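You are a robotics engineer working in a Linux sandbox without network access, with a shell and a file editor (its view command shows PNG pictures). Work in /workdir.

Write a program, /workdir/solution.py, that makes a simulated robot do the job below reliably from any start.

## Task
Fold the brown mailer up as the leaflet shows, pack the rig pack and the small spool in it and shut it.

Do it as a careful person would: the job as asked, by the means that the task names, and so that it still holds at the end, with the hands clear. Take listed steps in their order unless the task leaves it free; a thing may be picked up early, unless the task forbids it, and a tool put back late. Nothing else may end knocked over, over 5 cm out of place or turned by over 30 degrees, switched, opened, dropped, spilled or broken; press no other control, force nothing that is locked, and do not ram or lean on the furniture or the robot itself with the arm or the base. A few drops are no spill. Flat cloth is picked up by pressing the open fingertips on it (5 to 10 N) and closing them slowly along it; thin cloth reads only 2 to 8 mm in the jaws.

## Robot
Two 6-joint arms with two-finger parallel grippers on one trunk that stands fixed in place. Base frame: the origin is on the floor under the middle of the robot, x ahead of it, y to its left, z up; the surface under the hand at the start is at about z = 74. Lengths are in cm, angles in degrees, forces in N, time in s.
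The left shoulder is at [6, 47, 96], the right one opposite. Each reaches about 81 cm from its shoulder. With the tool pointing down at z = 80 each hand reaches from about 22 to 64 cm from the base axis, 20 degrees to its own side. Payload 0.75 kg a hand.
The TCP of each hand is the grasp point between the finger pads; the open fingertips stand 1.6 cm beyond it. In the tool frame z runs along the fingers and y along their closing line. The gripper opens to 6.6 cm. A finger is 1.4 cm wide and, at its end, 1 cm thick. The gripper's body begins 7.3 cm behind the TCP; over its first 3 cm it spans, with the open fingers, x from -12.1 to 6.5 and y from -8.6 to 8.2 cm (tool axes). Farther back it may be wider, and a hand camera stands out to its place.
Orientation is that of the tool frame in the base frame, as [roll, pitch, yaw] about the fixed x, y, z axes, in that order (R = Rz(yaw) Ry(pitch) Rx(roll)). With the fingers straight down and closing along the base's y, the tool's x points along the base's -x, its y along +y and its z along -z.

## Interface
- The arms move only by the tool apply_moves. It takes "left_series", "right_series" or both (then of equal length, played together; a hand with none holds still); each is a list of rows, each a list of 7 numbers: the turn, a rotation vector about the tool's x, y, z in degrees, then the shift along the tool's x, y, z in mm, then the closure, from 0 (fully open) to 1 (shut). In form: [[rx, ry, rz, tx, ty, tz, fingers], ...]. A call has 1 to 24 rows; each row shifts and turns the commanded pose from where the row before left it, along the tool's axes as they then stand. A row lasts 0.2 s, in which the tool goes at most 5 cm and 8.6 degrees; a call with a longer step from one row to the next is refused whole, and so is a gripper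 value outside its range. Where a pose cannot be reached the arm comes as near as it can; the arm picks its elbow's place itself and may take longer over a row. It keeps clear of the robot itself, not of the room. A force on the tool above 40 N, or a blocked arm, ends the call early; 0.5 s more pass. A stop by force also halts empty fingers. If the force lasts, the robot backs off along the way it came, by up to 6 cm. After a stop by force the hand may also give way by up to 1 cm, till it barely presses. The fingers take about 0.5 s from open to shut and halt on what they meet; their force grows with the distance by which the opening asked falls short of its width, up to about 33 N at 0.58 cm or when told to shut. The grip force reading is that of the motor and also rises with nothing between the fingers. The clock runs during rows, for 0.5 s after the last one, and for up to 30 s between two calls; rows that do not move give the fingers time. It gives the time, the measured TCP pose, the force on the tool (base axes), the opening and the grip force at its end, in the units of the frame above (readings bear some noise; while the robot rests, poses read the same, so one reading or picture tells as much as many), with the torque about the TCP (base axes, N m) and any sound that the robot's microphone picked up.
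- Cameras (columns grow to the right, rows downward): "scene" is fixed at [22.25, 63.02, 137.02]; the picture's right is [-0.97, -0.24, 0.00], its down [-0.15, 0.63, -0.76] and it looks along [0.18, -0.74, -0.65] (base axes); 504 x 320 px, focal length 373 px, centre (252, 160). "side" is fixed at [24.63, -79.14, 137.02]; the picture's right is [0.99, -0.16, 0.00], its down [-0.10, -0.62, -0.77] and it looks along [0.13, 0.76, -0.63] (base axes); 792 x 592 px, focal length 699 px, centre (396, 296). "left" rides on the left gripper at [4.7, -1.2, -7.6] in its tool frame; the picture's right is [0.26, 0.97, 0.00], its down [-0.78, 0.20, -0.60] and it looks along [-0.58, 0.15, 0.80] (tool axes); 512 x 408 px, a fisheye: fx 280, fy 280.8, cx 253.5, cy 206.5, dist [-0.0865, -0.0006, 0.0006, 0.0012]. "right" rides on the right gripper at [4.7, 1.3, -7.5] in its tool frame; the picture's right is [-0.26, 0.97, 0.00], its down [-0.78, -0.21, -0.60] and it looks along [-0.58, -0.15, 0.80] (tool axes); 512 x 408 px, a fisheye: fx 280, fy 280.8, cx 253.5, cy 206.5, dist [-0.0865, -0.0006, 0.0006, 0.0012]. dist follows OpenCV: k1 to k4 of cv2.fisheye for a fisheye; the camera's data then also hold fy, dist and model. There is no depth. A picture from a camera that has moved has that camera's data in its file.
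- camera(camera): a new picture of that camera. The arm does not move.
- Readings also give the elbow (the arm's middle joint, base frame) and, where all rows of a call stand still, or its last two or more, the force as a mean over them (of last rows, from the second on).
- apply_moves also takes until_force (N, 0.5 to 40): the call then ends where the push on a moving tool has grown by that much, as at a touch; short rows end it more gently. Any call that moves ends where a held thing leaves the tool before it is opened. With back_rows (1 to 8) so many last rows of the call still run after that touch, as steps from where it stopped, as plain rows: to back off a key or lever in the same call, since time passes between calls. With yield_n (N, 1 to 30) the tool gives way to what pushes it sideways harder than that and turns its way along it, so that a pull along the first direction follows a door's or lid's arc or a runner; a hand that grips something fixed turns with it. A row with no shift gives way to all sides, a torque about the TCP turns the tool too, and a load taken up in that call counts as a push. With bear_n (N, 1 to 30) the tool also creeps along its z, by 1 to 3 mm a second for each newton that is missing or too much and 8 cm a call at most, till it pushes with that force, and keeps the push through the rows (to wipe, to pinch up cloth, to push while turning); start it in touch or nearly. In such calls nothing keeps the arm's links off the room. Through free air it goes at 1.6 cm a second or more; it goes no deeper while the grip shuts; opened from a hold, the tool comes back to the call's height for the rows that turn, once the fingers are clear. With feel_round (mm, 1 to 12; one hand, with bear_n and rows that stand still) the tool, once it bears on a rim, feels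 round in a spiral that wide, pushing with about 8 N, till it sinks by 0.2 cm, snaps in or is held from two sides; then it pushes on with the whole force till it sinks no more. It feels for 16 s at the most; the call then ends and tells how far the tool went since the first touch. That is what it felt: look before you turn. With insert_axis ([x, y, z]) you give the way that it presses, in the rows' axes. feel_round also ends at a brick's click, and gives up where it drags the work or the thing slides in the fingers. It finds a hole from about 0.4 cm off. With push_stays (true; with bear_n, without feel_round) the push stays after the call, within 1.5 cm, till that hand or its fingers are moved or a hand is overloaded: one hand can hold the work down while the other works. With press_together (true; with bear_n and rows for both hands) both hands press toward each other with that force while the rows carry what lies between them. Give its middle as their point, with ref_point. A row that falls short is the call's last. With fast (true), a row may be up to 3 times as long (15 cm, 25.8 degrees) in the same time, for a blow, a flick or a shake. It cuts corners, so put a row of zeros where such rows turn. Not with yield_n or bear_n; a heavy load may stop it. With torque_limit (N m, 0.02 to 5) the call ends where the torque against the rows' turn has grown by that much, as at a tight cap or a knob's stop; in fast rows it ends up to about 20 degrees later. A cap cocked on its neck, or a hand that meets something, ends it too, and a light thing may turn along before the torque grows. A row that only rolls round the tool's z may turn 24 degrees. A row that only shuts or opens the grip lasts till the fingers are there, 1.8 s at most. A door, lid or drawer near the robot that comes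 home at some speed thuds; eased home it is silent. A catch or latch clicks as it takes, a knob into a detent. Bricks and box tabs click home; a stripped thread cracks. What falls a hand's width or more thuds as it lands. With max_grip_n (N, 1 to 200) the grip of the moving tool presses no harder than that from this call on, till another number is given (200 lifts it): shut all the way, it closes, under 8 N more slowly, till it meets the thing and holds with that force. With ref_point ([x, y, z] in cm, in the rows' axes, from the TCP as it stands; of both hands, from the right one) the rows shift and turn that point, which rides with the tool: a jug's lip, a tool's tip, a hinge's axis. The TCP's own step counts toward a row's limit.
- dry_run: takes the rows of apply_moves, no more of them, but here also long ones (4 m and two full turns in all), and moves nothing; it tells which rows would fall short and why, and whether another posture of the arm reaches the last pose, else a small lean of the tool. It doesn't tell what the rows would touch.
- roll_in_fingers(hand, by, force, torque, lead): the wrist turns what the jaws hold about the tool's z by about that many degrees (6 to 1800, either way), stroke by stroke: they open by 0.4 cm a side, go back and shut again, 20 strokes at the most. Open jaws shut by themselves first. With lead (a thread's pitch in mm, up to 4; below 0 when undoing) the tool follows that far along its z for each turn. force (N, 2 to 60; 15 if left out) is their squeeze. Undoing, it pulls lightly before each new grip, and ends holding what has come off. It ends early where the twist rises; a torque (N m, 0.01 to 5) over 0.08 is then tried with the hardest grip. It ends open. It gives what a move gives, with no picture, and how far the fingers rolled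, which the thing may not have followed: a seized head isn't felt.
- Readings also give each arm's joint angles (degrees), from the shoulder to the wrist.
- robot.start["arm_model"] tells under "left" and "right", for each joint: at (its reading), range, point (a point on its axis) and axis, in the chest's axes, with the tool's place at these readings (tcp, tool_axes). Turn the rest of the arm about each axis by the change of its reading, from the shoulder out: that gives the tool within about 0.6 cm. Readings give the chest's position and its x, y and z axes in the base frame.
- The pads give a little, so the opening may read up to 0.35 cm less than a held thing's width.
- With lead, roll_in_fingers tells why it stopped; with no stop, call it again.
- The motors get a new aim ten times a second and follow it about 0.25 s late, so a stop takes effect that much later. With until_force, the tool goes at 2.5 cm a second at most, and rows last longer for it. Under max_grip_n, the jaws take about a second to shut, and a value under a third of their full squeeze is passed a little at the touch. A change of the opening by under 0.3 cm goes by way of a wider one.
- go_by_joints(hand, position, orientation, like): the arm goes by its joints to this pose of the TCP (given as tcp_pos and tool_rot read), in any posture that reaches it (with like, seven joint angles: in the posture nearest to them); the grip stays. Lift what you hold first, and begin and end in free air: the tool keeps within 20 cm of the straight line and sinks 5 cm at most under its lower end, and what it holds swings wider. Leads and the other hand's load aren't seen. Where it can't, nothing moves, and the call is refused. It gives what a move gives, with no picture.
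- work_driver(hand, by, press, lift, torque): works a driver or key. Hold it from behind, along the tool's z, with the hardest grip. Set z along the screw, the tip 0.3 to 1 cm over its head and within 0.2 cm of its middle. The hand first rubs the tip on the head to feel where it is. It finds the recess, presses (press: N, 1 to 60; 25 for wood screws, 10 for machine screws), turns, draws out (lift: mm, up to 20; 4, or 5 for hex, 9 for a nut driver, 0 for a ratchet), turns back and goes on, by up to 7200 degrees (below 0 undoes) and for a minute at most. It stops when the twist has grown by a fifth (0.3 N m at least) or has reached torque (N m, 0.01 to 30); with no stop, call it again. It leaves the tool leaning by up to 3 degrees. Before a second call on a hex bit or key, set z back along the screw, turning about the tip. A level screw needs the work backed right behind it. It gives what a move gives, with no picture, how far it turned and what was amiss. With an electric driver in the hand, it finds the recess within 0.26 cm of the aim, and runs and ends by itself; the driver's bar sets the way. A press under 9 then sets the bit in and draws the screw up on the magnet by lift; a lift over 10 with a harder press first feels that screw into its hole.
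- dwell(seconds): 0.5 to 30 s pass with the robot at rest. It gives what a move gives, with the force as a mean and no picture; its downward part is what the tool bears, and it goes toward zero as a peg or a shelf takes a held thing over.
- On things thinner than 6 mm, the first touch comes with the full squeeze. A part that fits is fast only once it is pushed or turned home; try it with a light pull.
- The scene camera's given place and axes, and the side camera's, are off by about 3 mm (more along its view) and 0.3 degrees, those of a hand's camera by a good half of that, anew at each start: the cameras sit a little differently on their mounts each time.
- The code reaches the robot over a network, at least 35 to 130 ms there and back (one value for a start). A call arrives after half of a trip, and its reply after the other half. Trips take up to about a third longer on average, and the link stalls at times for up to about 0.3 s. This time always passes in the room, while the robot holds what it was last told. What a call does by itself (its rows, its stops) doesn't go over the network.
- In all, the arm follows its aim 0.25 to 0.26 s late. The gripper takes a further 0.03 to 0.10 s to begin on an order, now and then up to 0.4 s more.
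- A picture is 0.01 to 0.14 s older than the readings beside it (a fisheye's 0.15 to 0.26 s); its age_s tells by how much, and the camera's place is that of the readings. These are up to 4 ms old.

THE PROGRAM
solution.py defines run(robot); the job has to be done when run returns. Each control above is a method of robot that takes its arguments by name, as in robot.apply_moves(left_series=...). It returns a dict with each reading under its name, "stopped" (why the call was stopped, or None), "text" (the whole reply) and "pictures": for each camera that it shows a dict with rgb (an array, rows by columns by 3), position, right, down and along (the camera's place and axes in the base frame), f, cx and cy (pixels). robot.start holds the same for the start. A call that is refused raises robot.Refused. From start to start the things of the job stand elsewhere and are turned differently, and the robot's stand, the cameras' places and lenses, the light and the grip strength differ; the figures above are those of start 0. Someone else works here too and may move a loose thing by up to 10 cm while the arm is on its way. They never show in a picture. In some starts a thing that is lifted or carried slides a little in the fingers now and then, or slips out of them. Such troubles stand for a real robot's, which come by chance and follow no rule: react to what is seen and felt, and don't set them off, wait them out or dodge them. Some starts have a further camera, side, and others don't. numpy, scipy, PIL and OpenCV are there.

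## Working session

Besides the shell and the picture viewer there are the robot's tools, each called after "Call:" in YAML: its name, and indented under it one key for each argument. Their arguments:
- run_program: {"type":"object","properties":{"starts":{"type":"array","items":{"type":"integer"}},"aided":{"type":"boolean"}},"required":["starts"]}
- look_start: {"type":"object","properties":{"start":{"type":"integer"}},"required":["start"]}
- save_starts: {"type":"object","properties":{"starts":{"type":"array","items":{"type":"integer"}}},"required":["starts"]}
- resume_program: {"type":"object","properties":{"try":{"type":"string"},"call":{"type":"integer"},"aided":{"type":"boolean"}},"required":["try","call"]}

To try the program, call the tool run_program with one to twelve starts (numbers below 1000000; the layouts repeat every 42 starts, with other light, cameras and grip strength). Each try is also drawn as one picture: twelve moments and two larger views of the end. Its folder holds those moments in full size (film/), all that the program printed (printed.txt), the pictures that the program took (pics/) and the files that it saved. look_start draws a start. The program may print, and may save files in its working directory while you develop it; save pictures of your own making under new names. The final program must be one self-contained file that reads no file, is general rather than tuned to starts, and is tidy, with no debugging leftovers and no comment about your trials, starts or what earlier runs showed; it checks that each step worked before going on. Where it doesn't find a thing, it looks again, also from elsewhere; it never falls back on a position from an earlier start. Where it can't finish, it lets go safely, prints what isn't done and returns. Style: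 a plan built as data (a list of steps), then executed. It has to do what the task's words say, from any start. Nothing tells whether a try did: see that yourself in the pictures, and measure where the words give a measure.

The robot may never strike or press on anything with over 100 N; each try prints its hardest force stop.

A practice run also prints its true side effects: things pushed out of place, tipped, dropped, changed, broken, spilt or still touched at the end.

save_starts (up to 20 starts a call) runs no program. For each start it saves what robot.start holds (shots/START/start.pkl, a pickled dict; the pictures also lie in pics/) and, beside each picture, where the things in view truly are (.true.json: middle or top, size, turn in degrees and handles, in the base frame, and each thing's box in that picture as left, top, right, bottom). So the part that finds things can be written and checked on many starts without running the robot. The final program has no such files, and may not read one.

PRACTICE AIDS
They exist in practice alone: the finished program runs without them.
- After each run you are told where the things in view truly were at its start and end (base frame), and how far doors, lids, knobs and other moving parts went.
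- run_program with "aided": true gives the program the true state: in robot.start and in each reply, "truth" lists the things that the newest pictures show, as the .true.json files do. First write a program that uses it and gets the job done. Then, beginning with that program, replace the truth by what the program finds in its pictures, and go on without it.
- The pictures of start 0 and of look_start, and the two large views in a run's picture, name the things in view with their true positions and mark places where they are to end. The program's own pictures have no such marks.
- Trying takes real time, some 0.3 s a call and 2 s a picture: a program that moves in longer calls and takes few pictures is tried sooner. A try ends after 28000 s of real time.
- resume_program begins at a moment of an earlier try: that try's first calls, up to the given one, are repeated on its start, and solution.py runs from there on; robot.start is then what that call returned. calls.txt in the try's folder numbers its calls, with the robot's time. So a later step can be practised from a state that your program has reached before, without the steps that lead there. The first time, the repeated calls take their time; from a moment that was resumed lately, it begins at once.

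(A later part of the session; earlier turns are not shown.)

View /workdir/view/e105.png

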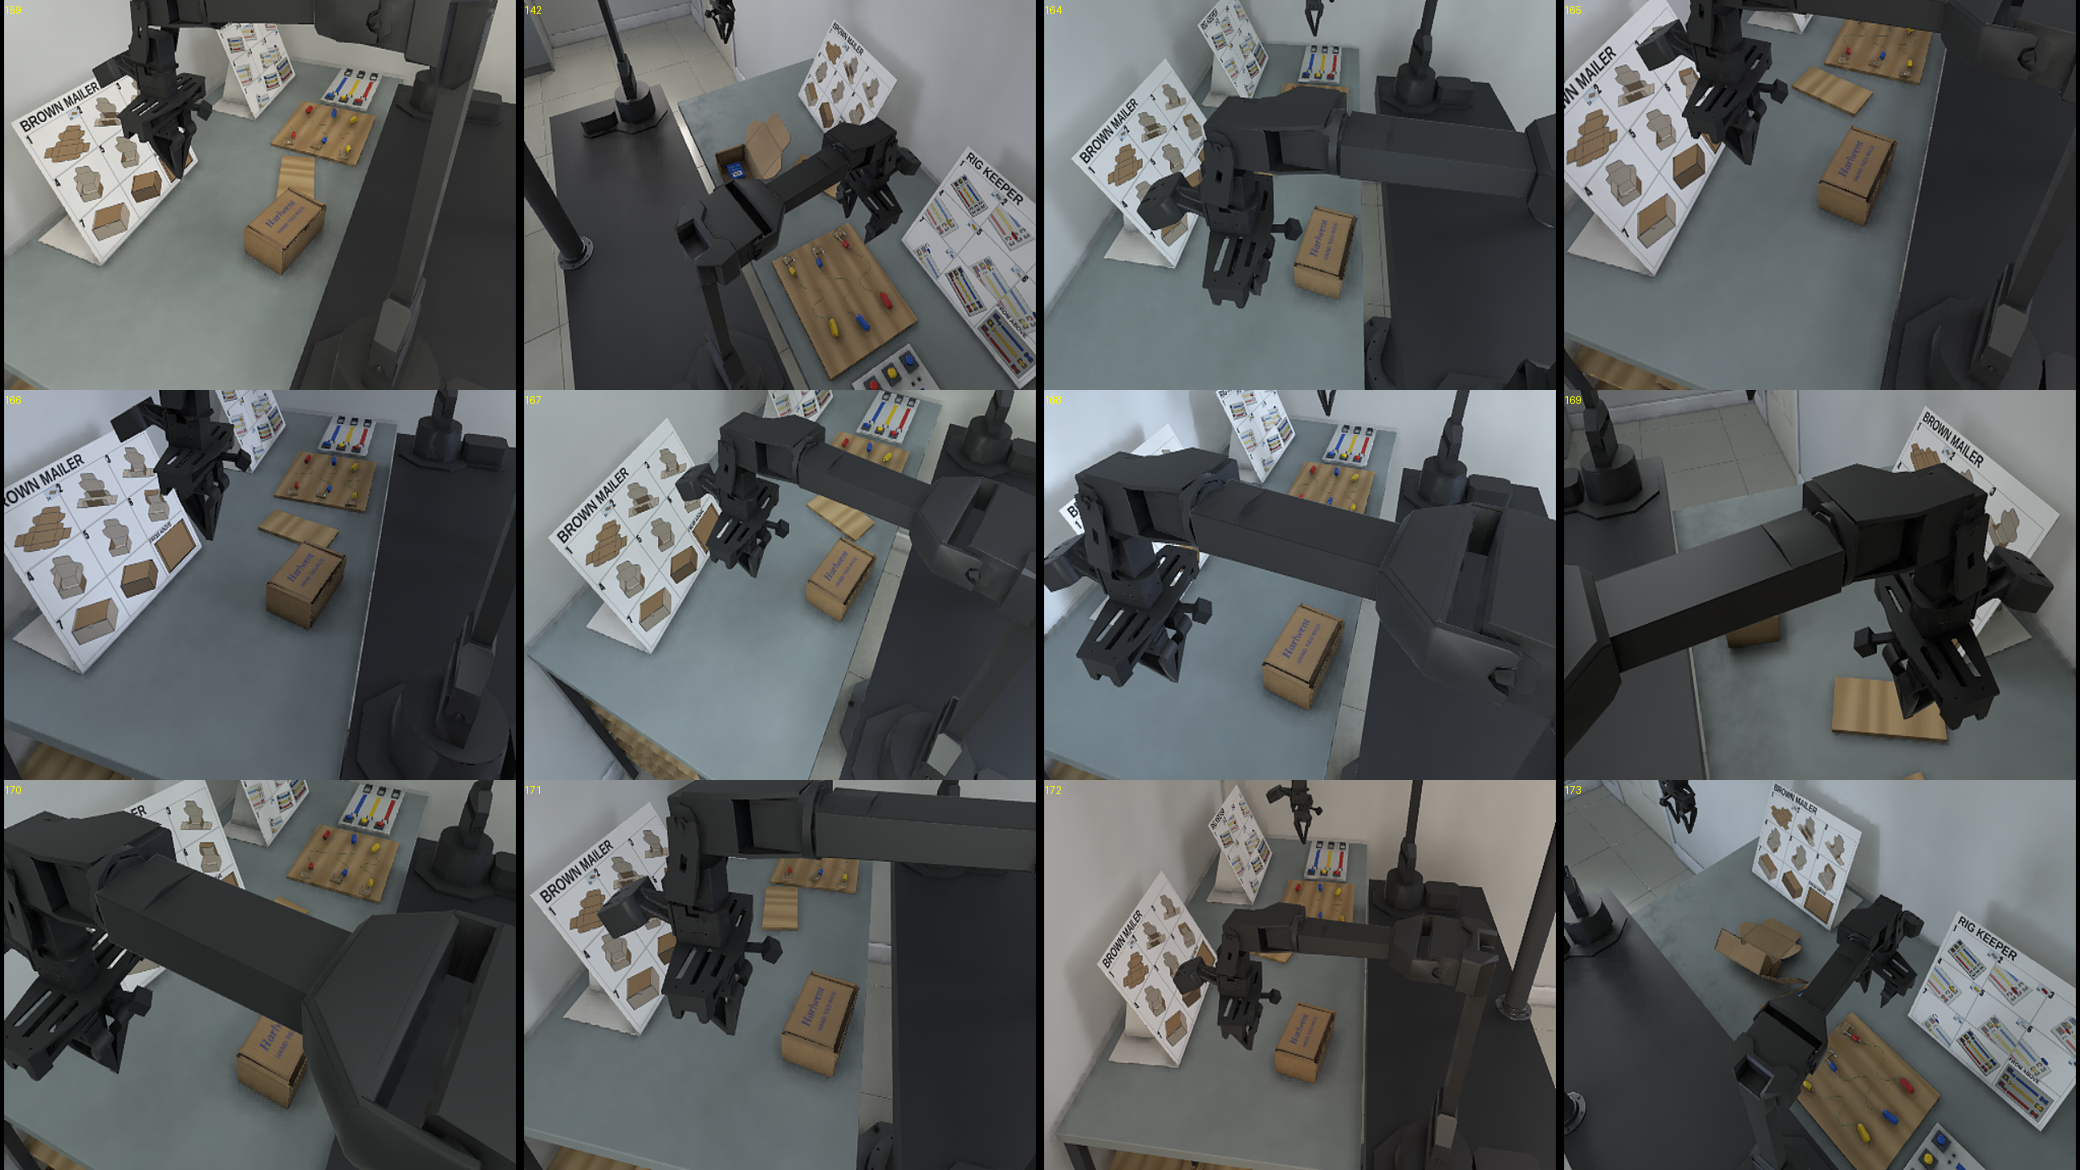

